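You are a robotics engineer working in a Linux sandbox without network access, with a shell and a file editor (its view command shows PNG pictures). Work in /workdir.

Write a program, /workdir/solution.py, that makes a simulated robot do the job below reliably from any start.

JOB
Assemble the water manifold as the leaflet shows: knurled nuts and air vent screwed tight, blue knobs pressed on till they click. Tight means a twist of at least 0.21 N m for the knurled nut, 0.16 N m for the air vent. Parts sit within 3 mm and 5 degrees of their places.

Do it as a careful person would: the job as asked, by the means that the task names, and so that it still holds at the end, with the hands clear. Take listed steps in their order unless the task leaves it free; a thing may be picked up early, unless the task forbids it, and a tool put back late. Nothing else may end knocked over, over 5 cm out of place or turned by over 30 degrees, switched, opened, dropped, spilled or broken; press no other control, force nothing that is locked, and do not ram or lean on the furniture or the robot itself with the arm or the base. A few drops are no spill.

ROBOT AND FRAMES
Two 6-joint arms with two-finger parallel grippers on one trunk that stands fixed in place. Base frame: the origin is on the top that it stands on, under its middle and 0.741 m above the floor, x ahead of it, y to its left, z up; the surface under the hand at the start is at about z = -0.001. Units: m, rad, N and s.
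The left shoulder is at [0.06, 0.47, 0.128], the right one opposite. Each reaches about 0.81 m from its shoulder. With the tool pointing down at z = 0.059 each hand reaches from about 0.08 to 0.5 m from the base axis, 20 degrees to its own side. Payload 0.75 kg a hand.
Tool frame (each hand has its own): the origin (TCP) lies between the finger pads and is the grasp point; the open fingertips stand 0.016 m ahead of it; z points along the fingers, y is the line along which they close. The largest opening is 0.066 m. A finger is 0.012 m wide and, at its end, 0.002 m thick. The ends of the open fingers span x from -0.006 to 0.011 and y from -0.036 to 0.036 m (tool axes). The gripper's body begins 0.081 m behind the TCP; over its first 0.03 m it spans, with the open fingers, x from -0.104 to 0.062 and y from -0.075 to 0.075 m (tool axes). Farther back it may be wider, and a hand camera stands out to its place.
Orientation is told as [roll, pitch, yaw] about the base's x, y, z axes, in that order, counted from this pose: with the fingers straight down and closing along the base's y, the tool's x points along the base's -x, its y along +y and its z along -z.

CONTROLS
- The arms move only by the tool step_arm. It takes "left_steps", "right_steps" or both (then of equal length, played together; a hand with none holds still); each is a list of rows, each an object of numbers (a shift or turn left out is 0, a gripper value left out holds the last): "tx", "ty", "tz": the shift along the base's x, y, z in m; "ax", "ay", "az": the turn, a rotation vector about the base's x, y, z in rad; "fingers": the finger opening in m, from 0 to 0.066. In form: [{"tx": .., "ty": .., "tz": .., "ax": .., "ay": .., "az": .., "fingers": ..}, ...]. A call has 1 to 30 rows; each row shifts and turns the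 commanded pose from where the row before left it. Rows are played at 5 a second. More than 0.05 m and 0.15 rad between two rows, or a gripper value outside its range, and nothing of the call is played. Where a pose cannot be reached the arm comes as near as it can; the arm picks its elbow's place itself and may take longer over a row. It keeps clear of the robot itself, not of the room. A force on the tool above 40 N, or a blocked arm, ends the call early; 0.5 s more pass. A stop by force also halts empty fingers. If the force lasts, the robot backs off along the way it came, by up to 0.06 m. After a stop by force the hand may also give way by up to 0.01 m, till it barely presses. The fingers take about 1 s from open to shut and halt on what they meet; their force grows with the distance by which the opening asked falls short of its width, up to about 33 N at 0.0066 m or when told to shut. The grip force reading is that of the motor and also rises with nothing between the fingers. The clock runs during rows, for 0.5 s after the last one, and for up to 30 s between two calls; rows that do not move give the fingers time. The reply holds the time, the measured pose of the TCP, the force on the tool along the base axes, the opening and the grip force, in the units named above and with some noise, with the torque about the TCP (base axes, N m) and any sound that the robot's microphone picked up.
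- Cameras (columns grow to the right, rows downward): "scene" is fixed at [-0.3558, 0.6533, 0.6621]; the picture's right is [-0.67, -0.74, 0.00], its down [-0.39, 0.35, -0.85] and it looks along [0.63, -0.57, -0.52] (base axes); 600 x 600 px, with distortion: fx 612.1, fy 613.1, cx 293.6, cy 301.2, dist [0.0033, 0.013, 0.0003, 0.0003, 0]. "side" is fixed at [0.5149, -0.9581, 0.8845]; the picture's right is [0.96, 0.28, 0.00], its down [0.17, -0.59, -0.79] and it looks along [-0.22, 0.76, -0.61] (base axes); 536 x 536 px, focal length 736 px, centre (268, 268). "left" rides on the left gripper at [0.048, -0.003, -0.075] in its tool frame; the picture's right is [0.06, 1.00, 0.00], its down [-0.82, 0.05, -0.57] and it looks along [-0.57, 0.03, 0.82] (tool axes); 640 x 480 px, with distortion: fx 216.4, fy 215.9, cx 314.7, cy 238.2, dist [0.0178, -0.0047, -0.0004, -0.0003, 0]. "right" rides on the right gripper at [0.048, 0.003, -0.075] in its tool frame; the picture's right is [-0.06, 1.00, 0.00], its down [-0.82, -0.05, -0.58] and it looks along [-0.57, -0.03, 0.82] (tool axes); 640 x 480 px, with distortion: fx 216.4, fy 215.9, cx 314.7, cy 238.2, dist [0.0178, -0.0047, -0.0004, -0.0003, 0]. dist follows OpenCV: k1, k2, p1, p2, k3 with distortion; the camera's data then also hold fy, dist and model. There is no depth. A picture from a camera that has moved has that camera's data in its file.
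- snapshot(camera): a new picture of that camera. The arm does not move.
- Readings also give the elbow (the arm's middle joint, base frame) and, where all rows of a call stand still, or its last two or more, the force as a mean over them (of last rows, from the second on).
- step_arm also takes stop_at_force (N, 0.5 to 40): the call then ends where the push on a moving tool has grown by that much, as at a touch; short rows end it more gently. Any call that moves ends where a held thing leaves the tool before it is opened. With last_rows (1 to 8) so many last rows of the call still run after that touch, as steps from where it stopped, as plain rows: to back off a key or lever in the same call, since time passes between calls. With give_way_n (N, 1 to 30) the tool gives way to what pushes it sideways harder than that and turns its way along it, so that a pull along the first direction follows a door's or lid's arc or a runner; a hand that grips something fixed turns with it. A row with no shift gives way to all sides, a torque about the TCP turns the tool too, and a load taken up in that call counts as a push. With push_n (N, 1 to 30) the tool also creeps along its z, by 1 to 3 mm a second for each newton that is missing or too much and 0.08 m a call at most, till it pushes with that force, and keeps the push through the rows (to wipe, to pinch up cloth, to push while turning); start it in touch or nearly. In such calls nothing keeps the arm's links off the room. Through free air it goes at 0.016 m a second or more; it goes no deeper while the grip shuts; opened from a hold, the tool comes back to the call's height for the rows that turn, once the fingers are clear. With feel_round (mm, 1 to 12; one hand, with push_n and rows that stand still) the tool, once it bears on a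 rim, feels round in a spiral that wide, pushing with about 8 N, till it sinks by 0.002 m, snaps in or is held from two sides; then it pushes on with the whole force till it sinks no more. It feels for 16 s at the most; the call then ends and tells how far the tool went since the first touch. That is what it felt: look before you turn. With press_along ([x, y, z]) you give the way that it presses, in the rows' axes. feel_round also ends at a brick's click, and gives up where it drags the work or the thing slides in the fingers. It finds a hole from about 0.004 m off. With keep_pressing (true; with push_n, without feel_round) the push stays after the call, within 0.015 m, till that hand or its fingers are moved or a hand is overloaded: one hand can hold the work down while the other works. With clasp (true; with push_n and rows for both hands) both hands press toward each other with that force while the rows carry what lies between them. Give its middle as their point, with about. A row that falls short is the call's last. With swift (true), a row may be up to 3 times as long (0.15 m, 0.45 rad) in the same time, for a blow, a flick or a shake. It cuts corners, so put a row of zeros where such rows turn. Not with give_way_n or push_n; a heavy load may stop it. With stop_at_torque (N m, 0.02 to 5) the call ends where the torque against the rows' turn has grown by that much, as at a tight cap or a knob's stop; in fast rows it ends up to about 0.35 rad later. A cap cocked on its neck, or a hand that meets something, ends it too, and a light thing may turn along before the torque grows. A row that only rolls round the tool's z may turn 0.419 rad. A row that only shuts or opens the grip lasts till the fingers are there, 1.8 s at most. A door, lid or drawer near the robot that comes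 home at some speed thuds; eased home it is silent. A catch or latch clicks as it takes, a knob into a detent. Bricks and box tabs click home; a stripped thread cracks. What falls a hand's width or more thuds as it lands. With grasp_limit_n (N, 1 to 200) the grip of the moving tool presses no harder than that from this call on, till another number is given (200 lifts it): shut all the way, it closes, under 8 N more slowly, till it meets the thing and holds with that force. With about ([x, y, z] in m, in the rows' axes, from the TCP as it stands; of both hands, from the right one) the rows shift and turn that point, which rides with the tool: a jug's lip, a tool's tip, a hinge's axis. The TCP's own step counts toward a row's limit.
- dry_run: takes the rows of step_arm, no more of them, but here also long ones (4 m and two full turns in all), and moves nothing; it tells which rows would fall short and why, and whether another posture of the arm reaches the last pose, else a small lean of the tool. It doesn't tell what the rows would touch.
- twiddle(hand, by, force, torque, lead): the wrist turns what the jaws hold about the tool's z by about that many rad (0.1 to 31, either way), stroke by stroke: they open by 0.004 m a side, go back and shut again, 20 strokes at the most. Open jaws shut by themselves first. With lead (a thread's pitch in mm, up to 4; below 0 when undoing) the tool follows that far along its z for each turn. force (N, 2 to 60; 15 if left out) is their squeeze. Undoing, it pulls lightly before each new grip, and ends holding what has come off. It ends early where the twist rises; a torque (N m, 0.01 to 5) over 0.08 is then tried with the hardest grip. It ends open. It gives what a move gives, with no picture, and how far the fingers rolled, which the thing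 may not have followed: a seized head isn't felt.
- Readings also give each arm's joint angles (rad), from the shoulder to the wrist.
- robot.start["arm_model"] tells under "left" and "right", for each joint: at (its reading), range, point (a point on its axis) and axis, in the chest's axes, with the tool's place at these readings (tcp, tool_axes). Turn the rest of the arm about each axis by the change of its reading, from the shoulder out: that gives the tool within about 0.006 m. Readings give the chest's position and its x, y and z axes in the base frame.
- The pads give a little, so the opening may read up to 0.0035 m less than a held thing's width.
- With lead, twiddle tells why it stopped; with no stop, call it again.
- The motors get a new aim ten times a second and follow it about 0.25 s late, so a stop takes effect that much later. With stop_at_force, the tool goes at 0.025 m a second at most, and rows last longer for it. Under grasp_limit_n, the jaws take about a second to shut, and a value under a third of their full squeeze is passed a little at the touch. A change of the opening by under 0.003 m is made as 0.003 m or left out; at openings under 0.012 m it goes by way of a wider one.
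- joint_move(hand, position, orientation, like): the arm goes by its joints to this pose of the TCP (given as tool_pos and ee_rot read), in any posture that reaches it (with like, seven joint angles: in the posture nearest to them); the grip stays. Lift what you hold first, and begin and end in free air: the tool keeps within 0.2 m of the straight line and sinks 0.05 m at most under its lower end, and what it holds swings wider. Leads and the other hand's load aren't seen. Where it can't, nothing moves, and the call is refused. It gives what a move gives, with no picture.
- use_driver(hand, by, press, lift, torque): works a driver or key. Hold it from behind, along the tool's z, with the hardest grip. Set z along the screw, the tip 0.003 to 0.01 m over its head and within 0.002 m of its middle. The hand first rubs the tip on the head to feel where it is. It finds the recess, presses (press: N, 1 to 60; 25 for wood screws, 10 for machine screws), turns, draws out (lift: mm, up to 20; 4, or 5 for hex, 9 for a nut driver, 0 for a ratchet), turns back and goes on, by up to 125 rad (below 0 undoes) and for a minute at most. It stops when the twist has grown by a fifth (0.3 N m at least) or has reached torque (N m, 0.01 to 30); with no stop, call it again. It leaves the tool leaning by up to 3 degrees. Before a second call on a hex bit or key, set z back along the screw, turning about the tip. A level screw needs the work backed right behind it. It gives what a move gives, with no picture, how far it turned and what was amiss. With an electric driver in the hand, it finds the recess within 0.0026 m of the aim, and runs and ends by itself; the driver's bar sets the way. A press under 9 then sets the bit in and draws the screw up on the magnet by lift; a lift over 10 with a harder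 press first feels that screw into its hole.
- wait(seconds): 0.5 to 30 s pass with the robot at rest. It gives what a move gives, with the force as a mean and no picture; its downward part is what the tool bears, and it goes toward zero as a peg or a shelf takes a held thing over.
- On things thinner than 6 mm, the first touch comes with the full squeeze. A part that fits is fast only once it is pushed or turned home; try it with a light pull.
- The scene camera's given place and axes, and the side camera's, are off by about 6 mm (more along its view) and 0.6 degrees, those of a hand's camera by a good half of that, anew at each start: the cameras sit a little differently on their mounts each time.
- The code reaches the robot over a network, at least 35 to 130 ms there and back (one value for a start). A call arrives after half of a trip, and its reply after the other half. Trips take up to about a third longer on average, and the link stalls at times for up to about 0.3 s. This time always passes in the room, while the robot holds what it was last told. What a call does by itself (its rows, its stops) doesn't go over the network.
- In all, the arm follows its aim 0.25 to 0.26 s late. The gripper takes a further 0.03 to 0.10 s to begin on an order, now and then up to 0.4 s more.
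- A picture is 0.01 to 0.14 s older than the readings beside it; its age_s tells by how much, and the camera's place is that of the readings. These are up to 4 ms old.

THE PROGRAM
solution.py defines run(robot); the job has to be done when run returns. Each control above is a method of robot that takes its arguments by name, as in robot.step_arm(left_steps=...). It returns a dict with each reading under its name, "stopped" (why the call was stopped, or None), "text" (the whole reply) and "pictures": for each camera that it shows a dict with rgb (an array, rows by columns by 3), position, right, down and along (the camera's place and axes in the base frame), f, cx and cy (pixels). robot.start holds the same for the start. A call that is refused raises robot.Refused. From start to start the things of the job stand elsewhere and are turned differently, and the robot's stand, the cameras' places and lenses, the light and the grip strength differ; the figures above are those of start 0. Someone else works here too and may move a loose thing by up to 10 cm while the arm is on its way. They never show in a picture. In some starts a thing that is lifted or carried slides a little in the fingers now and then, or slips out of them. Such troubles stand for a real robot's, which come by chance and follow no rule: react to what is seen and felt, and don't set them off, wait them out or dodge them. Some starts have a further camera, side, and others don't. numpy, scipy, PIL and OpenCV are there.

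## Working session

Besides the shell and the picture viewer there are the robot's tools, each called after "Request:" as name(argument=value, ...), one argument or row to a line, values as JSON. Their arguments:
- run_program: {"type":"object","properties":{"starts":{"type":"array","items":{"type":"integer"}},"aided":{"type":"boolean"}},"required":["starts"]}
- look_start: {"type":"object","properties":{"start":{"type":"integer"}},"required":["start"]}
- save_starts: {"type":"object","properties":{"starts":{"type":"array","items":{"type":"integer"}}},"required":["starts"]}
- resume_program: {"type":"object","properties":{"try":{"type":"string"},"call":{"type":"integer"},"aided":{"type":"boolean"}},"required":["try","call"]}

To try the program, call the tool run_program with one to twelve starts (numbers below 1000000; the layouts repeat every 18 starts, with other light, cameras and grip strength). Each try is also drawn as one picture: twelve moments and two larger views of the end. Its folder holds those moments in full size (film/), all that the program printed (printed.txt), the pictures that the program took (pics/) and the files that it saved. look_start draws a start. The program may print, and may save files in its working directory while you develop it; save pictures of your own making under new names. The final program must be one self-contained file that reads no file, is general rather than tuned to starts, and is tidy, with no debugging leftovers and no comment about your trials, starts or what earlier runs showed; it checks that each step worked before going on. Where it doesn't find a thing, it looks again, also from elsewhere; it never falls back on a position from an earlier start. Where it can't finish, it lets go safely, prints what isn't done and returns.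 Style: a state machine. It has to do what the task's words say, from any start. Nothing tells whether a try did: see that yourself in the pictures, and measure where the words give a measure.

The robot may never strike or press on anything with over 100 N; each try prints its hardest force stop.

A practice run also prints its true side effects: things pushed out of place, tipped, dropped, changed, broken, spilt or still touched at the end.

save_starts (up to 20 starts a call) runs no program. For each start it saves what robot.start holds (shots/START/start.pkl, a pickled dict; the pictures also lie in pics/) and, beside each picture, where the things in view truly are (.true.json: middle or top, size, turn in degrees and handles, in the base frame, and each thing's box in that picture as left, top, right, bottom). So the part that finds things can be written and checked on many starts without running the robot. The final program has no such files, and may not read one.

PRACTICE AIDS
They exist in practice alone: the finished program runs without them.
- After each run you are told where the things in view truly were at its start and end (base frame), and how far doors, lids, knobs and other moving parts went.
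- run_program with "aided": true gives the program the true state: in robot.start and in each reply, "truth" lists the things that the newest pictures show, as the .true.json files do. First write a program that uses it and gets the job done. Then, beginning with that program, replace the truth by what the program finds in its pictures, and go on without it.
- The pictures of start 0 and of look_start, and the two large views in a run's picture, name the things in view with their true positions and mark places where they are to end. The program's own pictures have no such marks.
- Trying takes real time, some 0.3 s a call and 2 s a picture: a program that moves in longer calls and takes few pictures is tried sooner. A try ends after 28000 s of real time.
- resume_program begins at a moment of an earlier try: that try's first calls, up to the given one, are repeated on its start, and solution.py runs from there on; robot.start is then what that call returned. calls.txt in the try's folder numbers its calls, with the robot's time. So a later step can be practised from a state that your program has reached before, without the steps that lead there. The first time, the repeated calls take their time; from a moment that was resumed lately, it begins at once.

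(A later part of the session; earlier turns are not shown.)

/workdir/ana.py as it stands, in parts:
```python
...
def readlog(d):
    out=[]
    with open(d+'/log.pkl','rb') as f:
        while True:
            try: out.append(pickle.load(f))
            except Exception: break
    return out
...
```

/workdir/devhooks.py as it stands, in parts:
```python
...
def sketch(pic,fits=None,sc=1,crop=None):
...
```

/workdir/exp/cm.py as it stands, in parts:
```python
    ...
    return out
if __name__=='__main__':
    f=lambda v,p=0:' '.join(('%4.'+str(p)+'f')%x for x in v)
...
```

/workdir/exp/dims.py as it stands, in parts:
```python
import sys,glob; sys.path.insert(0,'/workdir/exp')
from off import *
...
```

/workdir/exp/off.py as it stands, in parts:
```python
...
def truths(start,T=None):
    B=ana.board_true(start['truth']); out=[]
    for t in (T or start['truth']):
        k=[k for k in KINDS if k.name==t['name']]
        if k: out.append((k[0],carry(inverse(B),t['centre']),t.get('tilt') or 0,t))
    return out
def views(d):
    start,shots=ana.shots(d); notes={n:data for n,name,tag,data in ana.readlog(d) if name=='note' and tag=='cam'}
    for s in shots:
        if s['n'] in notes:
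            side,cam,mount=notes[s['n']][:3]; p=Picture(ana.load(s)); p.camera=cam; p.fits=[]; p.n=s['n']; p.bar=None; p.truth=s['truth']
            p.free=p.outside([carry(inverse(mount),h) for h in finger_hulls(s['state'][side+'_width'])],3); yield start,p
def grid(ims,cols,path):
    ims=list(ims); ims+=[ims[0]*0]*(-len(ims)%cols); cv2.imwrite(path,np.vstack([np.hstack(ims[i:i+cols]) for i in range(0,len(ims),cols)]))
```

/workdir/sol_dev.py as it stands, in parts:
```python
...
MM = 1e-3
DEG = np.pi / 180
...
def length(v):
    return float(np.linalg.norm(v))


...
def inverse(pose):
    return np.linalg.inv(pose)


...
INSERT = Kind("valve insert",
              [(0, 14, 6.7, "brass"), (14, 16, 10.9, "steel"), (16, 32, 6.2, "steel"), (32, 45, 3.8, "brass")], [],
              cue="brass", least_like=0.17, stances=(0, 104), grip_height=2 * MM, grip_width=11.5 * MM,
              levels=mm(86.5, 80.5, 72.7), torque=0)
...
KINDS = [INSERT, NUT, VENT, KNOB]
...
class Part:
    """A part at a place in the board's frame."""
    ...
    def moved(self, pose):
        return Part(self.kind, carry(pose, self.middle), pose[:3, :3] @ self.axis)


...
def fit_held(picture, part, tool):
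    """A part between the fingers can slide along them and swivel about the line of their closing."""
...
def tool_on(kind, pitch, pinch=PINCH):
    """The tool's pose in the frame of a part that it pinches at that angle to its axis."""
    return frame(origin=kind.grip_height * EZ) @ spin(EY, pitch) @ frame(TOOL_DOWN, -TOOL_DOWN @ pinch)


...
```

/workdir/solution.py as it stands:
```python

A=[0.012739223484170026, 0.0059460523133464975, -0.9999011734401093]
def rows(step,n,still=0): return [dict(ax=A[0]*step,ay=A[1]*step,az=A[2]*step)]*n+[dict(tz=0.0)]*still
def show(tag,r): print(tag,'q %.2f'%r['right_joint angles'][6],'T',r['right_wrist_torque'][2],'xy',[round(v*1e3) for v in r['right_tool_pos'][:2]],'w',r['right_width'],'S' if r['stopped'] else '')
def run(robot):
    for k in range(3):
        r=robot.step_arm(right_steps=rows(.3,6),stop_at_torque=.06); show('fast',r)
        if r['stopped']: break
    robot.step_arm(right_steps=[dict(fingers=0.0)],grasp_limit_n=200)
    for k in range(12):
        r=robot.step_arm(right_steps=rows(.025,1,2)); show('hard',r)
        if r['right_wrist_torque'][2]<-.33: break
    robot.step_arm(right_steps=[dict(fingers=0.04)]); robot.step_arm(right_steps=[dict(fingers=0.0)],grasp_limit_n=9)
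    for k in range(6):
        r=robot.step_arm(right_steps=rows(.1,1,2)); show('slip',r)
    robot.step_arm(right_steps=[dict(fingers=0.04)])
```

```bash
cd /workdir && cat src/a_geometry.py devhooks.py build.py ed.py sl.sh; cat exp/off.py
```

```text
from copy import copy
from dataclasses import dataclass
from enum import Enum, auto
from functools import cached_property

import cv2
import numpy as np
from scipy.spatial.transform import Rotation

MM = 1e-3
DEG = np.pi / 180
EX, EY, EZ = np.eye(3)


# ---------------------------------------------------------------- poses

def unit(v):
    v = np.asarray(v, float)
    return v / np.maximum(np.linalg.norm(v, axis=-1, keepdims=True), 1e-12)


def length(v):
    return float(np.linalg.norm(v))


def turn(rotvec):
    rotvec = np.asarray(rotvec, float)
    return Rotation.from_rotvec(rotvec.reshape(-1, 3)).as_matrix().reshape(rotvec.shape + (3,))


def spin(axis, by):
    """The pose, or the poses, turned about the axis by that much."""
    return frame(turn(np.multiply.outer(by, axis)))


def turn_of(matrix):
    return Rotation.from_matrix(matrix).as_rotvec()


def swing(a, b):
    """The shortest rotation that takes direction a to direction b."""
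    axis = np.cross(a, b)
    return turn(unit(axis) * np.arctan2(length(axis), np.dot(a, b)))


def angle(a, b):
    return float(np.arctan2(length(np.cross(a, b)), np.dot(a, b)))


def angle_about(axis, a, b):
    """The turn about the axis that takes direction a toward direction b."""
    return np.arctan2(np.cross(a, b) @ axis, (a * b).sum(-1) - (a @ axis) * (b @ axis))


def wrap(a):
    return (a + np.pi) % (2 * np.pi) - np.pi


def frame(rotation=np.eye(3), origin=(0, 0, 0)):
    """A pose, or an array of poses."""
    pose = np.zeros(np.broadcast_shapes(np.shape(rotation)[:-2], np.shape(origin)[:-1]) + (4, 4))
    pose[..., :3, :3], pose[..., :3, 3], pose[..., 3, 3] = rotation, origin, 1
    return pose


def frames_along(axes, hints):
    """Rotations whose z is the axis and whose x leans toward the hint."""
    y = unit(np.cross(axes, hints + np.array([1e-6, 2e-6, 0])))
    return np.stack([np.cross(y, axes), y, axes + 0 * y], -1)


def inverse(pose):
    return np.linalg.inv(pose)


def carry(pose, points):
    return np.asarray(points) @ pose[:3, :3].T + pose[:3, 3]


def shifted(pose, shift):
    return frame(origin=shift) @ pose


def nudged(pose, step):
    """The pose shifted by step[:3] and turned about its own origin by step[3:]."""
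    return frame(turn(step[3:]) @ pose[:3, :3], pose[:3, 3] + step[:3])


def gap(start, end):
    """The step that nudges one pose onto another."""
    return np.r_[end[:3, 3] - start[:3, 3], turn_of(end[:3, :3] @ start[:3, :3].T)]


# ---------------------------------------------------------------- shapes

class Shape:
    """Edges (lines, circles, outlines of cylinders) and the cylinders that can hide them."""

    def __init__(self):
        self.lines, self.circles, self.walls, self.solids = [], [], [], []

    def line(self, a, b, facing=(0, 0, 0), weight=1.0):
        self.lines.append((np.array(a, float), np.array(b, float), np.array(facing, float), weight))

    def circle(self, centre, axis, radius, weight=1.0):
        self.circles.append((np.array(centre, float), np.array(axis, float), radius, weight))

    def cylinder(self, a, b, radius, rims=(1.0, 1.0), wall=1.0):
        a, b = np.array(a, float), np.array(b, float)
        self.solids.append((a, b, radius))
        if wall:
            self.walls.append((a, b, radius, wall))
        for end, weight in zip((a, b), rims):
            if weight:
                self.circle(end, unit(b - a), radius, weight)

    def solids_at(self, pose):
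        return [(carry(pose, a), carry(pose, b), r) for a, b, r in self.solids]

    def joined(self, other, pose):
        """This shape together with a round one at that pose."""
        shape = copy(self)
        shape.circles = self.circles + [(carry(pose, c), pose[:3, :3] @ axis, r, w) for c, axis, r, w in other.circles]
        shape.walls = self.walls + [(carry(pose, a), carry(pose, b), r, w) for a, b, r, w in other.walls]
        shape.solids = self.solids + other.solids_at(pose)
        return shape

    def edges(self, eye, pitch, others=()):
        """Points, tangents and weights of the edges seen from the eye, about pitch rad apart."""
        segments = [(a, b, w) for a, b, facing, w in self.lines if np.dot(eye - a, facing) >= 0]
        for a, b, radius, w in self.walls:
            axis = unit(b - a)
            out = eye - a - axis * np.dot(eye - a, axis)
            if length(out) > 1.02 * radius:
                c = radius / length(out)
                for sign in (-1, 1):
                    offset = radius * (c * unit(out) + sign * np.sqrt(1 - c * c) * np.cross(axis, unit(out)))
                    segments.append((a + offset, b + offset, w))
        points, tangents, weights = [], [], []
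        for a, b, w in segments:
            n = max(1, round(angle(a - eye, b - eye) / pitch))
            points.append(a + np.outer((np.arange(n) + 0.5) / n, b - a))
            tangents.append(np.tile(unit(b - a), (n, 1)))
            weights.append(np.full(n, w))
        for centre, axis, radius, w in self.circles:
            n = int(np.clip(2 * np.pi * radius / length(centre - eye) / pitch, 8, 160))
            t = np.arange(n) * 2 * np.pi / n
            spokes = np.c_[np.cos(t), np.sin(t)] @ swing(EZ, axis)[:, :2].T
            points.append(centre + radius * spokes)
            tangents.append(np.cross(axis, spokes))
            weights.append(np.full(n, w))
        points, tangents, weights = map(np.concatenate, (points, tangents, weights))
        seen = ~hidden(points, eye, self.solids, -0.15 * MM) & ~hidden(points, eye, others, 1.5 * MM)
        return points[seen], tangents[seen], weights[seen]


def hull_of(solid, margin=0.0):
    """Points on both rims of a cylinder that is grown by the margin."""
    a, b, radius = solid
    axis, t = unit(b - a), np.arange(16) * np.pi / 8
    rim = (radius + margin) * np.c_[np.cos(t), np.sin(t)] @ frames_along(axis, EX)[:, :2].T
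    return np.vstack([a - margin * axis + rim, b + margin * axis + rim])


def hidden(points, eye, solids, margin):
    """Which points lie in or behind one of the cylinders, each grown by the margin."""
    if not len(solids):
        return np.zeros(len(points), bool)
    a, b, radius = (np.array(column) for column in zip(*solids))
    axis, height = unit(b - a), np.linalg.norm(b - a, axis=1)
    start, ray = eye - a, points - eye
    start_along, ray_along = (start * axis).sum(1), ray @ axis.T + 1e-12
    qa = np.maximum((ray * ray).sum(1)[:, None] - ray_along ** 2, 1e-14)
    qb = ray @ start.T - ray_along * start_along
    qc = (start * start).sum(1) - start_along ** 2 - (radius + margin) ** 2
    root = np.sqrt(np.maximum(qb * qb - qa * qc, 0))
    ends = (-margin - start_along) / ray_along, (height + margin - start_along) / ray_along
    enter = np.maximum(np.maximum((-qb - root) / qa, np.minimum(*ends)), 0)
    leave = np.minimum(np.minimum((-qb + root) / qa, np.maximum(*ends)), 1)
    return (enter < leave).any(1)
import sys, pickle as _pickle, time as _time, os as _os
np.set_printoptions(precision=4,suppress=True,linewidth=170)
LOGF=None; RB=None; QUIET=False; MAXCALLS=330; MAXSECS=3600; _T0=_time.time()
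class Logged:
    def __init__(s,robot):
        s._r=robot; s.start=robot.start; s.Refused=robot.Refused; s._f=open('log.pkl','wb'); s._n=0; s.last=robot.start; s.truth=robot.start.get('truth')
        s._put('start',{},robot.start)
    def _put(s,name,kw,r):
        d={k:v for k,v in r.items() if k!='pictures'}
        d['pictures']={c:{k:v for k,v in p.items() if k!='rgb'} for c,p in r.get('pictures',{}).items()}
        _pickle.dump((s._n,name,kw,d),s._f); s._f.flush()
    def note(s,tag,data):
        _pickle.dump((s._n,'note',tag,data),s._f); s._f.flush()
    def __getattr__(s,name):
        def call(**kw):
            s._n+=1
            if s._n>MAXCALLS or _time.time()-_T0>MAXSECS: print('WATCHDOG',s._n,flush=True); _os._exit(3)
            r=getattr(s._r,name)(**kw); s._put(name,kw,r); s.truth=r.get('truth') or s.truth
            if 'left_tool_pos' in r: s.last=r
            ex={k:v for k,v in r.items() if not k.startswith(('left_','right_','chest')) and 'joints allow' not in k and k not in('text','truth','pictures','time','taken','stops so far') and v is not None}
            if ex: log('   >',name,str(ex)[:300])
            return r
        return call
def log(*a):
    if LOGF: print(RB._n,*a,file=LOGF)
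    elif not QUIET: print(*a)
def note(tag,data):
    if RB: RB.note(tag,data)
def fmt(v):
    v=np.asarray(v); return '['+' '.join('%.1f'%x for x in v[:3]/MM)+(' | '+' '.join('%.1f'%x for x in v[3:]/DEG) if len(v)>3 else '')+']'
def sketch(pic,fits=None,sc=1,crop=None):
    crop=[0,0,pic.width,pic.height] if crop is None else [max(0,int(v)) for v in crop]
    im=(pic.rgb[crop[1]:crop[3],crop[0]:crop[2],::-1]*255).astype(np.uint8)
    if not im.size: return np.zeros((9,9,3),np.uint8)
    im=cv2.resize(im,None,fx=sc,fy=sc,interpolation=cv2.INTER_CUBIC)
    for f in (getattr(pic,'fits',[]) if fits is None else fits):
        m=getattr(f,'match',f)
        if not len(m.pixels): continue
        for p,w in zip(m.pixels,m.nearest(np.zeros(len(m.pixels)),0.8)[1]):
            x,y=np.round((p-crop[:2]+.5)*sc-.5).astype(int); cv2.circle(im,(x,y),int(sc>2),(0,255,0) if w>.3 else (0,0,255),-1)
    return im
def keep(pic,tag,crop=(215,95,415,295),sc=2):
    if LOGF:
        _os.makedirs('dbg',exist_ok=True); cv2.imwrite('dbg/%04d_%s.jpg'%(RB._n,tag.replace(' ','_')),sketch(pic,None,sc,crop),[1,92])
def true_parts(truth=None):
    b=[t for t in RB.start['truth'] if t['name']=='water manifold board'][0]
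    B=frame(turn(EZ*(b['yaw']+90)*DEG),b['centre'])
    return B,[(t['name'],carry(inverse(B),t['centre']),t.get('tilt'),t.get('yaw')) for t in (truth or RB.truth)]
def versus(part):
    if not RB or not RB.truth: return ''
    try: T=[t for t in true_parts()[1] if t[0]==part.kind.name]
    except IndexError: return ''
    if not T: return '(no truth)'
    t=min(T,key=lambda t:length(t[1]-part.middle)); return 'err%s t%d/%s'%(fmt(part.middle-t[1]),round(part.tilt/DEG),t[2]) if length(t[1]-part.middle)<.03 else '(no truth)'
def show(m):
    return '%s %s %s t%d -> %s cost %.1f pitch %d lean %d/%d open %d'%(m.arm.side[0],m.part.kind.name[-6:],fmt(m.part.middle),m.part.tilt/DEG,'seat %d'%(m.seat.middle[1]/MM) if m.seat else 'ASIDE '+fmt(m.goal.middle),m.cost,m.pitch/DEG,angle(-EZ,m.grasp[:3,2])/DEG,angle(-EZ,m.release[:3,2])/DEG,m.opening/MM)
def trace(job,state):
    log('==',state.name,'t%d'%job.link.reply['time'],'real %d cpu %d'%(_time.time()-_T0,_time.process_time()))
#!/usr/bin/env python3
"""build.py [final | main.py]: joins src/*.py into solution.py; lines marked '# DEV' are dropped from the final one."""
import sys,glob,re
arg=sys.argv[1] if len(sys.argv)>1 else ''
text=''
for f in sorted(glob.glob('/workdir/src/[a-z]_*.py')):
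    s=re.sub(r'^from [a-z]_\w+ import \*\n','',open(f).read(),flags=re.M)
    text+=('\n\n' if text else '')+s.strip('\n')+'\n'
if arg=='final':
    text=''.join(l for l in text.splitlines(True) if not l.rstrip().endswith('# DEV'))
else:
    text+='\n\n'+open('/workdir/devhooks.py').read()
    if arg: text+='\n\n'+open(arg).read()
    text+='\n\n_run=run\ndef run(robot):\n    global RB,LOGF\n    LOGF=open("dev.txt","w",buffering=1); RB=Logged(robot); _run(RB)\n'
    open('/workdir/sol_dev.py','w').write(text)
open('/workdir/solution.py','w').write(text); compile(text,'solution.py','exec'); print(len(text.splitlines()),'lines')
def sub(f,a,b):
    s=open(f).read(); assert s.count(a)==1,(f,a,s.count(a)); open(f,'w').write(s.replace(a,b))
def between(f,a,b,new):
    s=open(f).read(); i=s.index(a); j=s.index(b,i) if b else len(s); open(f,'w').write(s[:i]+new+s[j:])
A,B,C,D,E,F,G=['/workdir/src/'+n+'.py' for n in 'a_geometry b_things c_vision d_parts e_arm f_plan g_job'.split()]
#!/bin/bash
# short log: sl.sh run_dir [from] [to]
awk -v a=${2:-0} -v b=${3:-99999} '$1>=a && $1<=b' runs/$1/dev.txt | grep -v "{'stops so\|settle\|  see \|route\|   no \|found \|== CHOOSE\|== APPROACH\|== CHECK\|== PICK\|== PUT_ON" | sed -E "s/> step_arm \{'stopped': 'stopped in row [0-9]+ \((left|right) hand\): /> /; s/it sank and bears again.*since the first touch': /SANK /; s/> step_arm \{'the (left|right) tool went since the first touch': /> FELT /; s/, 'stopped in row.*'heard'/ heard/; s/, 'stopped in row.*//; s/; the commanded pose is now the measured one'//; s/ +/ /g" | cut -c1-${W:-130}
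import sys; sys.path.insert(0,'/workdir')
from sol_dev import *
import ana, sol_dev
class Fake:
    def __init__(s,d):
        s.start,s.shots=ana.shots(d)
        for c in s.start['pictures']: s.start['pictures'][c]['rgb']=np.zeros((9,9,3),np.uint8)
        s.link=Link(s); s.arms={h:Arm(s.link,h) for h in('left','right')}
    def at(s,k):
        s.k=k; sh=s.shots[k]; s.link.reply=sh['state']; return s.arms[sh['cam']]
    def snapshot(s,camera): return {'pictures':{camera:ana.load(s.shots[s.k])}}
def truths(start,T=None):
    B=ana.board_true(start['truth']); out=[]
    for t in (T or start['truth']):
        k=[k for k in KINDS if k.name==t['name']]
        if k: out.append((k[0],carry(inverse(B),t['centre']),t.get('tilt') or 0,t))
    return out
def views(d):
    start,shots=ana.shots(d); notes={n:data for n,name,tag,data in ana.readlog(d) if name=='note' and tag=='cam'}
    for s in shots:
        if s['n'] in notes:
            side,cam,mount=notes[s['n']][:3]; p=Picture(ana.load(s)); p.camera=cam; p.fits=[]; p.n=s['n']; p.bar=None; p.truth=s['truth']
            p.free=p.outside([carry(inverse(mount),h) for h in finger_hulls(s['state'][side+'_width'])],3); yield start,p
def grid(ims,cols,path):
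    ims=list(ims); ims+=[ims[0]*0]*(-len(ims)%cols); cv2.imwrite(path,np.vstack([np.hstack(ims[i:i+cols]) for i in range(0,len(ims),cols)]))
```

```bash
cd /workdir && cat ana.py && python3 build.py && ls runs | tail -20 && ls runs/018_start18/dbg | head -60 | tr '\n' ' ' && grep -h "held" runs/017_start*/dev.txt runs/018_start*/dev.txt | cut -c1-110 | head -120
```

```text
import pickle,glob,os,cv2,numpy as np
from scipy.spatial.transform import Rotation as Rot
np.set_printoptions(precision=4,suppress=True,linewidth=170)
def readlog(d):
    out=[]
    with open(d+'/log.pkl','rb') as f:
        while True:
            try: out.append(pickle.load(f))
            except Exception: break
    return out
def shots(d):
    """list of dict(n, cam, pic(with file), state)"""
    L=readlog(d); files=sorted([f for f in glob.glob(d+'/pics/*.png') if not os.path.basename(f).startswith('000_')],key=lambda f:int(os.path.basename(f).split('_')[0]))
    out=[];state=None;k=0
    for n,name,kw,r in L:
        if name=='note': continue
        if 'left_tool_pos' in r: state=r
        if name=='snapshot':
            if k>=len(files): break
            assert files[k].endswith(kw['camera']+'.png'),(files[k],kw)
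            out.append(dict(n=n,cam=kw['camera'],pic=dict(r['pictures'][kw['camera']]),file=files[k],state=state,truth=r.get('truth'))); k+=1
    return L[0][3],out
def load(s):
    p=dict(s['pic']); p['rgb']=cv2.imread(s['file'])[:,:,::-1].copy(); return p
def T4(R,p):
    T=np.eye(4);T[:3,:3]=R;T[:3,3]=p;return T
def board_true(truth):
    b=[t for t in truth if t['name']=='water manifold board'][0]
    return T4(Rot.from_euler('z',b['yaw']+90,degrees=True).as_matrix(),b['centre'])
def camT(p): return T4(Rot.from_matrix(np.c_[p['right'],p['down'],p['along']]).as_matrix(),p['position'])
def proj(p,T,P):
    X=(P-T[:3,3])@T[:3,:3]; x=X[...,0]/X[...,2]; y=X[...,1]/X[...,2]; k1,k2,p1,p2,k3=p.get('dist',[0]*5); r=x*x+y*y; g=1+k1*r+k2*r*r
    return np.stack([p['f']*(x*g+2*p1*x*y+p2*(r+2*x*x))+p['cx'],p.get('fy',p['f'])*(y*g+p1*(r+2*y*y)+2*p2*x*y)+p['cy']],-1)
def ortho(p,T,z,xr,yr,res,grid=0.01):
    X,Y=np.meshgrid(np.arange(*xr,res),np.arange(*yr,res),indexing='ij')
    uv=proj(p,T,np.stack([X,Y,X*0+z],-1)).astype(np.float32)
    im=cv2.remap(p['rgb'][:,:,::-1].copy(),uv[...,0],uv[...,1],cv2.INTER_CUBIC)
    for y in np.arange(np.ceil(yr[0]/grid),yr[1]/grid):
        c=int(round((y*grid-yr[0])/res))
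        for x in np.arange(np.ceil(xr[0]/grid),xr[1]/grid):
            r=int(round((x*grid-xr[0])/res)); cv2.circle(im,(c,r),1,(0,0,255),-1)
            if y==np.ceil(yr[0]/grid) and x%2==0: cv2.putText(im,'%d'%round(x*grid*1000),(c,r),0,0.4,(0,0,255))
        if y%2==0: cv2.putText(im,'%d'%round(y*grid*1000),(c-10,12),0,0.4,(0,0,255))
    return im
1772 lines
015_start2
015_start5
016_start18
016_start20
016_start21
016_start23
016_start24
016_start28
016_start29
016_start30
016_start31
016_start32
017_start18
017_start21
017_start23
018_start18
018_start20
018_start23
018_start29
019_start29
0024_hover.jpg 0035_held.jpg 0037_held.jpg 0044_check.jpg 0059_nobar.jpg 0060_check.jpg 0062_hover.jpg 0074_held.jpg 0085_check.jpg 0087_hover.jpg 0098_held.jpg 0109_check.jpg 0112_hover.jpg 0140_hover.jpg 0169_hover.jpg 0197_hover.jpg 0199_hover.jpg 0229_hover.jpg 0238_held.jpg 0250_hover.jpg 0253_hover.jpg 0256_hover.jpg 0259_hover.jpg 0278_hover.jpg 0310_hover.jpg 33   held 0.48 [2.6 0.0 16.7] change [-0.5 0.0 1.4] -0.3 err[1.0 1.0 -2.0] t0/1
38    > step_arm {'stopped': 'stopped in row 6 (left hand): it sank and bears again, or is held from two sides
58   held 0.44 [1.2 0.1 14.6] change [-0.0 0.1 -0.1] -1.4 err[-0.7 -0.5 -1.1] t2/1
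65    > step_arm {'stopped': 'stopped in row 6 (left hand): it sank and bears again, or is held from two sides
36   held 0.40 [-0.7 -0.0 14.3] change [-1.5 -0.0 1.2] 2.4 err[0.8 0.7 -0.5] t2/0
40    > step_arm {'stopped': 'stopped in row 6 (left hand): it sank and bears again, or is held from two sides
57    > step_arm {'stopped': 'stopped in row 6 (left hand): it sank and bears again, or is held from two sides
77   held 0.44 [2.3 -0.1 15.4] change [-0.6 -0.1 -0.6] -3.1 err[0.3 0.4 -0.6] t4/2
85    > step_arm {'stopped': 'stopped in row 6 (left hand): it sank and bears again, or is held from two sides
131   held 0.42 [2.4 -0.1 15.2] change [-0.3 -0.1 2.7] 0.9 err[-0.5 1.2 -1.4] t1/1
139    > step_arm {'stopped': 'stopped in row 6 (left hand): it sank and bears again, or is held from two side
155    > step_arm {'stopped': 'stopped in row 6 (left hand): it sank and bears again, or is held from two side
177   held 0.51 [6.3 0.2 21.0] change [-2.6 0.2 2.8] 1.8 err[-0.4 -1.2 -0.7] t2/2
202   held 0.42 [2.9 -0.1 12.0] change [0.9 -0.1 -0.3] -2.2 err[-0.7 1.8 -0.1] t3/1
207    > step_arm {'stopped': 'stopped in row 6 (right hand): it sank and bears again, or is held from two sid
232   held 0.86 [1.3 0.2 18.0] change [0.4 0.2 -0.3] 1.1 err[0.0 0.1 1.7] t2/1
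258   held 0.62 [0.1 -0.0 17.8] change [0.8 -0.0 0.5] 0.2 err[-1.1 1.0 -0.0] t1/1
266    > step_arm {'stopped': 'stopped in row 6 (left hand): it sank and bears again, or is held from two side
275    > step_arm {'stopped': 'stopped in row 19 (left hand): the held thing left the tool; the commanded pose
340   held 0.78 [1.4 -0.0 12.2] change [1.1 -0.0 -0.3] -0.4 err[-1.5 0.8 1.5] t2/1
391    > step_arm {'stopped': 'stopped in row 1 (left hand): the held thing left the tool; the commanded pose 
439   held 0.72 [3.3 0.1 17.5] change [0.5 0.1 -0.2] 0.3 err[-0.9 1.1 2.0] t0/0
447    > step_arm {'stopped': 'stopped in row 6 (right hand): it sank and bears again, or is held from two sid
510   held 0.78 [-6.0 0.1 7.1] change [-1.5 0.1 -0.2] -0.3 err[-1.6 1.7 2.1] t3/2
518    > step_arm {'stopped': 'stopped in row 6 (right hand): it sank and bears again, or is held from two sid
546    > step_arm {'stopped': 'stopped in row 1 (right hand): the held thing left the tool; the commanded pose
585   held 0.48 [5.2 0.0 18.2] change [2.9 0.0 2.1] -3.3 err[2.0 1.4 -6.3] t3/2
587   held 0.48 [5.2 -0.1 18.2] change [0.0 -0.1 0.1] 0.2 err[3.2 1.1 -5.6] t2/5
595    > step_arm {'stopped': 'stopped in row 6 (right hand): it sank and bears again, or is held from two sid
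667   held 0.55 [2.1 -0.0 10.6] change [0.3 -0.0 -0.7] 1.2 err[-0.5 1.5 1.9] t1/1
672    > step_arm {'stopped': 'stopped in row 6 (right hand): it sank and bears again, or is held from two sid
693   held 0.60 [3.1 -0.0 15.4] change [0.7 -0.0 0.8] 0.9 err[-0.6 0.2 -0.2] t2/0
720   held 0.57 [4.9 0.0 20.8] change [0.9 0.0 1.3] 1.5 err[-0.7 0.7 -0.1] t2/0
728    > step_arm {'stopped': 'stopped in row 6 (left hand): it sank and bears again, or is held from two side
729    > step_arm {'stopped': 'stopped in row 6 (left hand): it sank and bears again, or is held from two side
754   held 0.59 [-2.0 0.1 12.3] change [0.1 0.1 -0.4] 0.6 err[-1.2 0.8 0.6] t2/2
762    > step_arm {'stopped': 'stopped in row 6 (right hand): it sank and bears again, or is held from two sid
778   held 0.57 [2.1 -0.1 12.6] change [-0.1 -0.1 -0.6] 0.8 err[-0.9 1.8 1.0] t1/1
780   held 0.58 [2.2 -0.1 12.5] change [0.1 -0.0 -0.2] 0.2 err[-1.6 1.2 -0.1] t1/2
787    > step_arm {'stopped': 'stopped in row 6 (right hand): it sank and bears again, or is held from two sid
35   held 0.58 [2.0 0.0 15.3] change [-0.7 0.0 1.2] -0.6 err[-0.4 0.4 -1.5] t1/1
39    > step_arm {'stopped': 'stopped in row 6 (left hand): it sank and bears again, or is held from two sides
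111   held 0.54 [2.1 0.2 12.7] change [-0.2 0.2 0.3] -2.1 err[-0.4 0.4 -1.0] t2/0
116    > step_arm {'stopped': 'stopped in row 6 (left hand): it sank and bears again, or is held from two side
138   held 0.54 [2.9 0.3 21.6] change [-0.1 0.3 2.4] -0.4 err[0.4 0.4 -1.7] t1/1
146    > step_arm {'stopped': 'stopped in row 6 (left hand): it sank and bears again, or is held from two side
35   held 0.42 [-1.9 0.3 18.4] change [-4.4 0.3 5.2] 6.2 err[3.5 0.4 -6.8] t6/0
37   held 0.44 [-2.5 0.4 19.6] change [-0.6 0.1 1.2] 0.7 err[4.0 -0.1 -8.1] t1/6
74   held 0.51 [4.0 0.0 12.3] change [0.8 0.0 -1.4] -1.0 err[-0.4 -0.6 -0.4] t1/1
98   held 0.48 [4.0 0.0 10.9] change [1.2 0.0 -2.1] -1.8 err[-0.8 -0.5 0.6] t2/1
238   held 0.38 [9.2 -0.0 7.5] change [3.9 -0.0 -4.2] -6.5 err[-0.2 -0.6 -0.5] t98/96
34   held 0.53 [8.8 0.3 11.7] change [3.6 0.3 -1.4] -2.2 err[-1.3 0.6 -0.8] t102/98
55   held 0.64 [6.0 -0.0 9.0] change [0.6 -0.0 -1.6] 1.6 err[-0.0 -0.6 -0.4] t2/1
95   held 0.59 [3.2 0.2 15.9] change [-0.5 0.2 2.3] 0.4 err[0.6 0.1 -2.5] t1/1
128   held 0.52 [4.2 -0.1 11.0] change [-0.5 -0.1 -1.3] -2.1 err[-0.2 0.5 0.4] t1/1
151   held 0.49 [3.0 -0.1 11.7] change [0.4 -0.1 -2.9] -0.9 err[-1.4 0.4 1.4] t1/1
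178   held 0.97 [2.6 -0.1 13.1] change [0.6 -0.1 0.9] 1.0 err[-1.5 -0.1 0.0] t1/1
197   held 0.74 [1.7 -0.1 12.7] change [-0.8 -0.1 -1.5] 0.7 err[0.2 -0.1 0.4] t1/0
256   held 0.87 [1.6 -0.1 13.4] change [-1.0 -0.1 0.1] -0.0 err[-0.1 -0.1 1.2] t0/0
313   held 0.83 [3.8 -0.0 13.1] change [0.0 -0.0 -0.1] 0.2 err[-1.0 0.4 0.4] t1/1
36   held 0.48 [2.4 0.2 14.6] change [-0.8 0.2 1.1] 2.6 err[1.0 1.1 -0.5] t3/0
59   held 0.55 [4.3 -0.0 11.5] change [1.2 -0.0 -1.9] -1.3 err[-1.4 -0.7 0.6] t1/0
62    > step_arm {'stopped': 'stopped in row 6 (left hand): it sank and bears again, or is held from two sides
112   held 0.50 [4.2 -0.0 12.9] change [0.4 -0.0 -1.6] -1.4 err[-0.2 0.2 0.8] t1/1
133   held 0.50 [4.3 -0.3 9.6] change [1.6 -0.3 -4.0] -1.4 err[-0.1 -0.5 2.6] t2/1
140    > step_arm {'stopped': 'stopped in row 6 (left hand): it sank and bears again, or is held from two side
164   held 0.95 [3.8 -0.0 11.8] change [1.3 -0.0 -0.9] -2.6 err[-0.4 0.1 0.5] t2/1
183   held 0.92 [3.8 -0.1 13.6] change [0.6 -0.1 -0.3] -0.1 err[-0.4 -0.2 0.2] t1/1
234   held 0.94 [3.4 -0.1 15.2] change [-0.2 -0.1 2.0] 0.6 err[-0.6 -0.2 -0.3] t1/1
282   held 0.92 [2.9 -0.0 12.5] change [-0.2 -0.0 -0.1] 0.3 err[0.6 0.8 0.0] t0/1
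34   held 0.53 [1.1 0.0 15.9] change [-1.4 0.0 2.2] 2.7 err[-1.0 0.8 -2.0] t3/0
57   held 0.40 [1.9 -0.1 11.8] change [1.0 -0.1 0.0] 10.7 err[-0.4 1.1 1.8] t10/6
59   held 0.42 [1.8 -0.2 11.8] change [-0.1 -0.0 -0.0] -0.1 err[-0.5 1.4 1.1] t0/4
99   held 0.49 [4.6 -0.1 11.6] change [1.3 -0.1 -0.5] -1.3 err[-0.6 1.3 0.1] t1/0
129   held 0.49 [4.7 -0.3 12.8] change [0.9 -0.3 -1.4] -1.5 err[-1.2 0.3 1.5] t1/1
152   held 0.39 [1.9 -0.2 17.9] change [-1.9 -0.2 5.2] 4.8 err[0.8 0.8 -4.0] t6/1
154   held 0.43 [3.5 -0.3 14.0] change [1.6 -0.1 -3.9] -5.2 err[-0.4 1.1 -0.6] t5/5
156   held 0.47 [3.6 -0.3 14.4] change [0.1 -0.0 0.3] 1.3 err[-0.9 0.3 -0.4] t1/1
183   held 0.91 [3.7 -0.1 12.1] change [1.1 -0.1 -0.3] -1.2 err[0.0 0.6 -0.2] t1/1
209   held 0.95 [3.3 -0.1 12.7] change [0.1 -0.1 -1.4] -4.5 err[-2.0 0.2 0.8] t5/9
232   held 0.90 [3.8 -0.1 12.4] change [-0.0 -0.1 -0.8] -0.2 err[0.1 0.9 -0.2] t1/0
286   held 0.79 [4.5 -0.1 12.4] change [1.3 -0.1 -0.2] 0.4 err[-1.2 1.1 0.4] t1/1
288   held 0.78 [4.5 -0.2 12.5] change [-0.1 -0.0 0.1] -0.4 err[-0.6 1.6 1.1] t0/1
294    > step_arm {'stopped': 'stopped in row 6 (right hand): it sank and bears again, or is held from two sid
319    > step_arm {'stopped': 'stopped in row 18 (right hand): the held thing left the tool; the commanded pos
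```

```bash
cd /workdir && cat > exp/held.py <<'EOF'
import sys,re; sys.path.insert(0,'/workdir/exp')
from off import *
sol_dev.QUIET=True
def cases(runs):
    for d in runs:
        d='/workdir/runs/'+d
        lines={}; kind=None
        for l in open(d+'/dev.txt'):
            m=re.match(r'\d+\s+move \w (.{6})',l)
            if m: kind=[k for k in KINDS if k.name[-6:]==m.group(1)][0]; pitch=float(re.search(r'pitch (-?\d+)',l).group(1))
            m=re.match(r'(\d+)\s+held ([\d.]+) \[(.*?)\] change \[(.*?)\]',l)
            if m: lines[int(m.group(1))]=(kind,pitch,(np.array(m.group(3).split(),float)-np.array(m.group(4).split(),float))*MM,l)
        notes={n:data for n,name,tag,data in ana.readlog(d) if name=='note' and tag=='cam'}
        st,shots=ana.shots(d); shots={s['n']:s for s in shots}
        for start,p in views(d):
            if p.n in lines:
                kind,pitch,mid,l=lines[p.n]; side,cam,mount=notes[p.n][:3]; tool=cam@inverse(mount)
                axis=inverse(tool_on(kind,pitch*DEG))[:3,2]
                T=[t for t in truths(start,p.truth) if t[0] is kind]; part=Part(kind,mid,axis).moved(tool)
                t=min(T,key=lambda t:length(t[1]-part.middle))
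                p.opening=shots[p.n]['state'][side+'_width']; p.mount=mount
                yield d[-11:]+' %d'%p.n,p,part,tool,t
if __name__=='__main__':
    ims=[]
    for name,p,part,tool,t in cases(['018_start18','018_start29','018_start20']):
        if part.kind is not INSERT: continue
        got,score=fit_held(p,part,tool)
        im=sketch(p,[],4,(270,140,360,240)); cv2.putText(im,name,(3,15),0,0.5,(0,0,255)); ims.append(im)
        ims.append(sketch(p,None,4,(270,140,360,240)))
    grid(ims[:16],4,'/workdir/v/a.png')
EOF
OMP_NUM_THREADS=1 python3 exp/held.py
```

```text
(no output)
```

View /workdir/v/a.png

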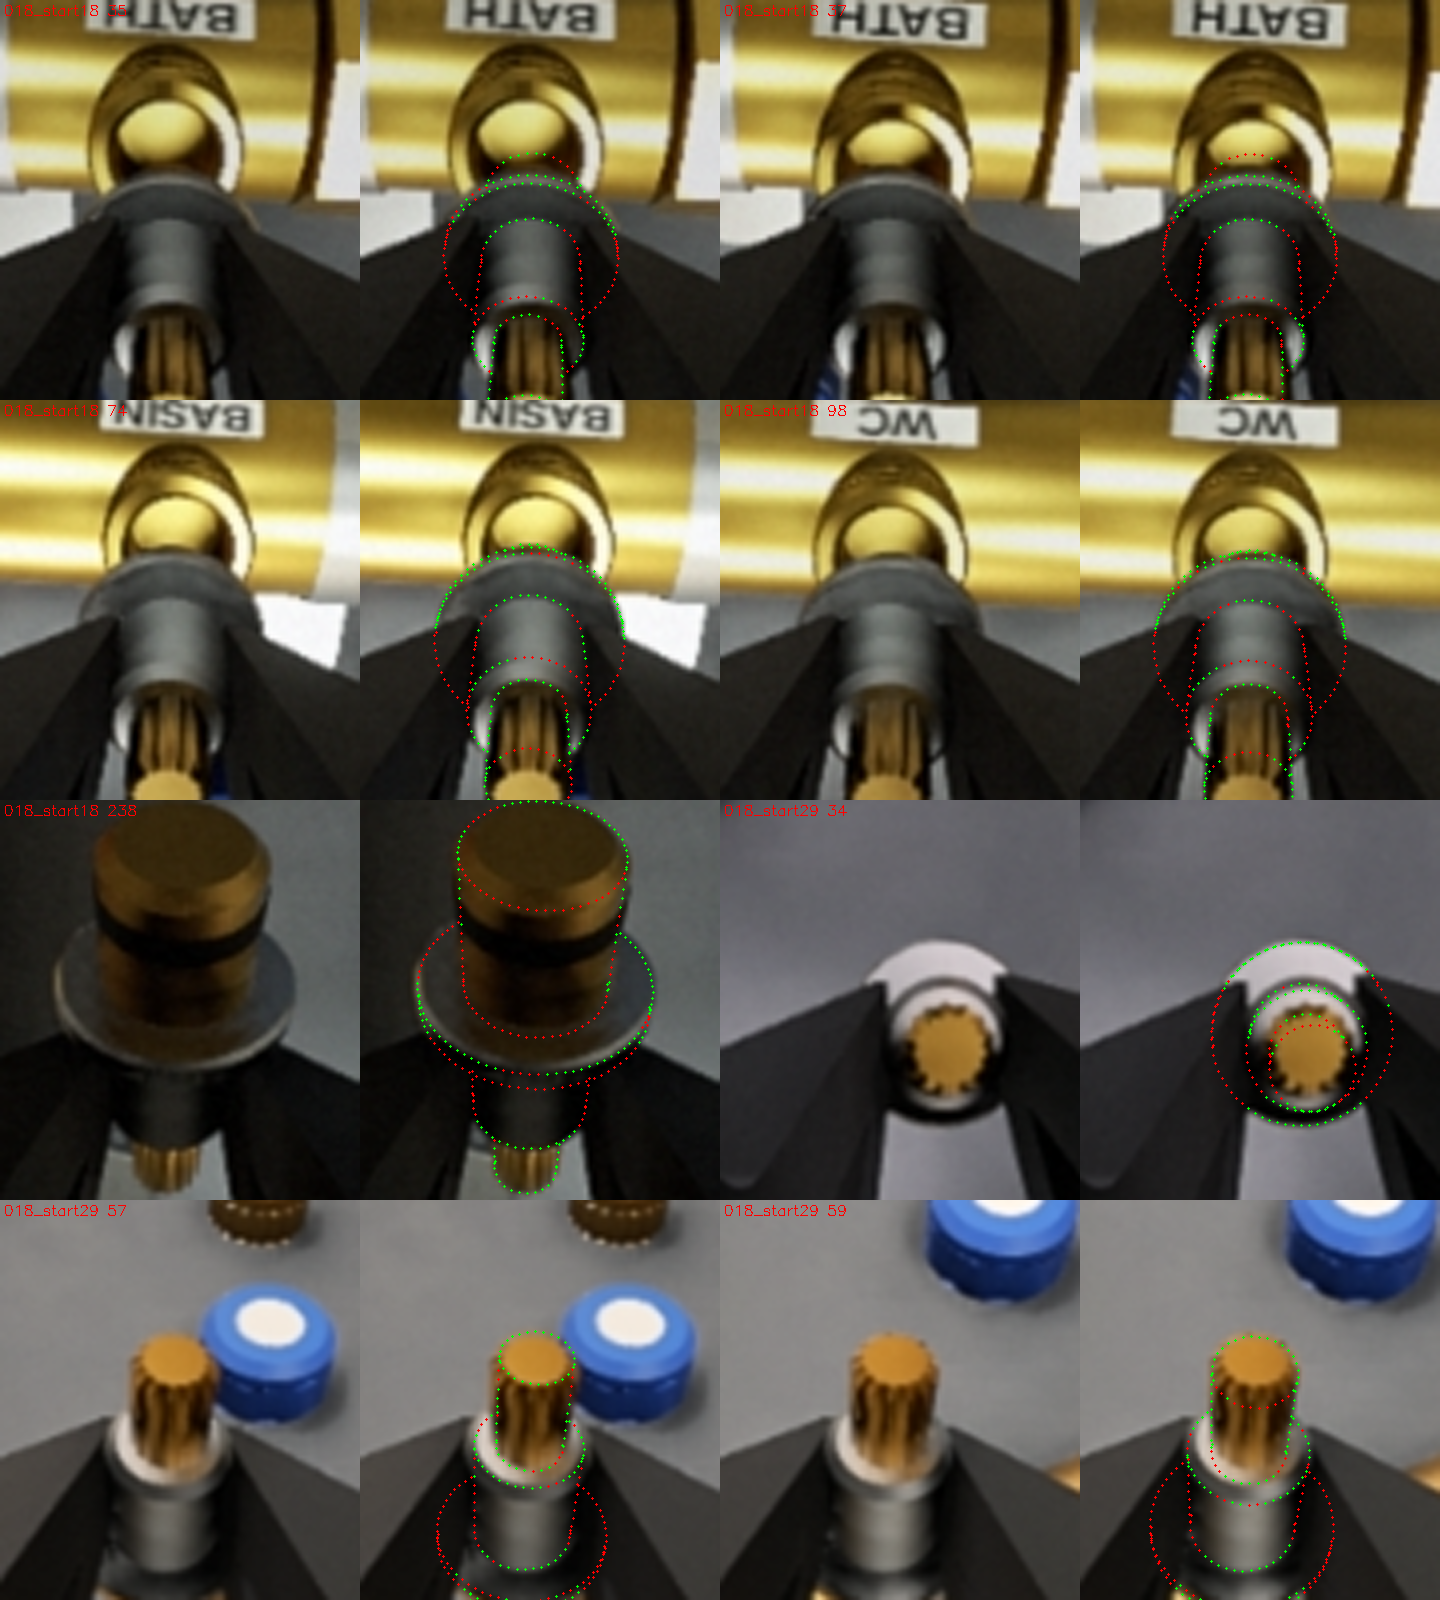

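```bash
cd /workdir && cat exp/dims.py | head -60; cat > exp/h2.py <<'EOF'
import sys; sys.path.insert(0,'/workdir/exp')
from held import *
ims=[]; seen={}
for name,p,part,tool,t in cases(['017_start21','018_start29','018_start20']):
    if part.kind is INSERT: continue
    seen[part.kind]=seen.get(part.kind,0)+1
    if seen[part.kind]>4: continue
    im=sketch(p,[],3,(255,110,375,250)); cv2.putText(im,name,(3,15),0,0.5,(0,0,255)); ims.append(im)
    print(t[3])
grid(ims,4,'/workdir/v/a.png')
EOF
OMP_NUM_THREADS=1 python3 exp/h2.py | cut -c1-400 | head -6
```

```text
import sys,glob; sys.path.insert(0,'/workdir/exp')
from off import *
import dataclasses
sol_dev.QUIET=True
name=sys.argv[1]; kind={'i':INSERT,'v':VENT,'n':NUT,'k':KNOB}[name]
make={'i':lambda p:([(0,p[0],p[1],'brass'),(p[0],p[2],p[3],'steel'),(p[2],p[4],p[5],'steel'),(p[4],p[6],p[7],'brass')],[]),
 'v':lambda p:([(0,p[0],p[1],'brass'),(p[0],p[2],p[3],'steel'),(p[2],p[4],p[5],'red')],[]),
 'n':lambda p:([(0,p[0],p[1],'brass')],[(p[0],p[2],'dark')]),
 'k':lambda p:([(0,p[0],p[1],'blue'),(p[0],p[2],p[3],'blue')],[(p[2],p[4],'white')])}[name]
P=np.array({'i':[14,6.8,16,10.8,32,6,46,3.9],'v':[12,7,40,14.7,52,5.2],'n':[16,15.5,6.7],'k':[16,18.3,19,15.5,9]}[name],float)
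obs=[]
for d in sorted(glob.glob('runs/01[67]_*')):
    mine=[]
    for start,p in views(d):
        if not p.truth: continue
        T=truths(start,p.truth); seen=set()
        for k,m,tilt,t in T:
            X=carry(inverse(p.camera),m); uv=p.project(X)
            if k is not kind or not(X[2]>0 and 30<uv[0]<610 and 30<uv[1]<450 and length(X)<(.3 if name=='v' else .2)) or not p.free[int(uv[1]),int(uv[0])]: continue
            others=[s for k2,m2,t2,_ in T if m2 is not m and t2<5 for s in Part(k2,m2).solids]
            if any(k2 is not k and KINDS.index(k2)>KINDS.index(k) and length(m2-m)<.04 for k2,m2,_,_ in T): continue
            axis=EZ
            if tilt>3:
                if tilt<60: continue
                A=tilted_axes(tilt*DEG,72); axis=A[View(p,BAR.solids).likeness(kind,np.tile(m,(72,1)),A)[0].argmax()]
            for a in('colours','smooth','rgb'): p.__dict__.pop(a,None) if tilt<=3 and name in'nk' else 0
            mine.append((length(X)-.1*(tilt>60),p,m,axis,others+BAR.solids))
    mine.sort(key=lambda o:o[0]); mine=mine[:4]+mine[4::max(1,len(mine)//10)] if '017' in d else mine[:2]
    for o in mine:
        for a in('colours','smooth','rgb'): o[1].__dict__.pop(a,None)
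    obs+=mine
def run(P):
    st,di=make(P); k=dataclasses.replace(kind,stack=st,discs=di); out=[]
    for _,p,m,axis,others in obs:
        p.fits=[]; part,s=fit_part(p,Part(k,m,axis),mm(1,1,.7),2*DEG,others=others); f=p.fits[0]
        e=(part.middle-m)/MM; out.append((s,len(f.match.pixels),e@axis,*e))
    return np.array(out)
R=run(P); N=R[:,1]; val=lambda R:(R[:,0]*N).sum()/N.sum()-0.002*np.mean(np.minimum(R[:,5]**2,9))
best=val(R); print(name,len(obs),'start %.3f'%best,flush=True)
for step in(1,.5,.25,.25):
    for i in range(len(P)):
        for sg in(1,-1):
            moved=False
            for _ in range(4):
                Q=P.copy(); Q[i]+=sg*step*(.5 if i%2 or (name in'nk' and i==len(P)-1) else 1); v=val(run(Q))
                if v<=best: break
                P,best,moved=Q,v,True
            if moved: break
R=run(P); print(name,P,'%.3f'%best,'axial err %.1f sd %.1f'%(np.median(R[:,2]),R[:,2].std()),'scores',np.percentile(R[:,0],[10,50,90]).round(2))
{'name': 'knurled nut', 'centre': [0.329, 0.117, 0.078], 'size': [0.032, 0.032, 0.016], 'yaw': 130.0, 'tilt': 1, 'foot_top_z': [0.07, 0.087]}
{'name': 'knurled nut', 'centre': [0.188, 0.069, 0.125], 'size': [0.032, 0.032, 0.016], 'yaw': -91.0, 'tilt': 1, 'foot_top_z': [0.116, 0.133]}
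{'name': 'knurled nut', 'centre': [0.175, 0.01, 0.116], 'size': [0.032, 0.032, 0.016], 'yaw': 164.0, 'tilt': 1, 'foot_top_z': [0.108, 0.125]}
{'name': 'knurled nut', 'centre': [0.152, -0.109, 0.12], 'size': [0.032, 0.032, 0.016], 'yaw': 67.0, 'tilt': 0, 'foot_top_z': [0.112, 0.128]}
{'name': 'air vent', 'centre': [0.139, -0.159, 0.115], 'size': [0.03, 0.03, 0.053], 'yaw': 157.0, 'tilt': 2, 'foot_top_z': [0.088, 0.142]}
{'name': 'air vent', 'centre': [0.136, -0.16, 0.107], 'size': [0.03, 0.03, 0.053], 'yaw': 156.0, 'tilt': 5, 'foot_top_z': [0.079, 0.135]}
```

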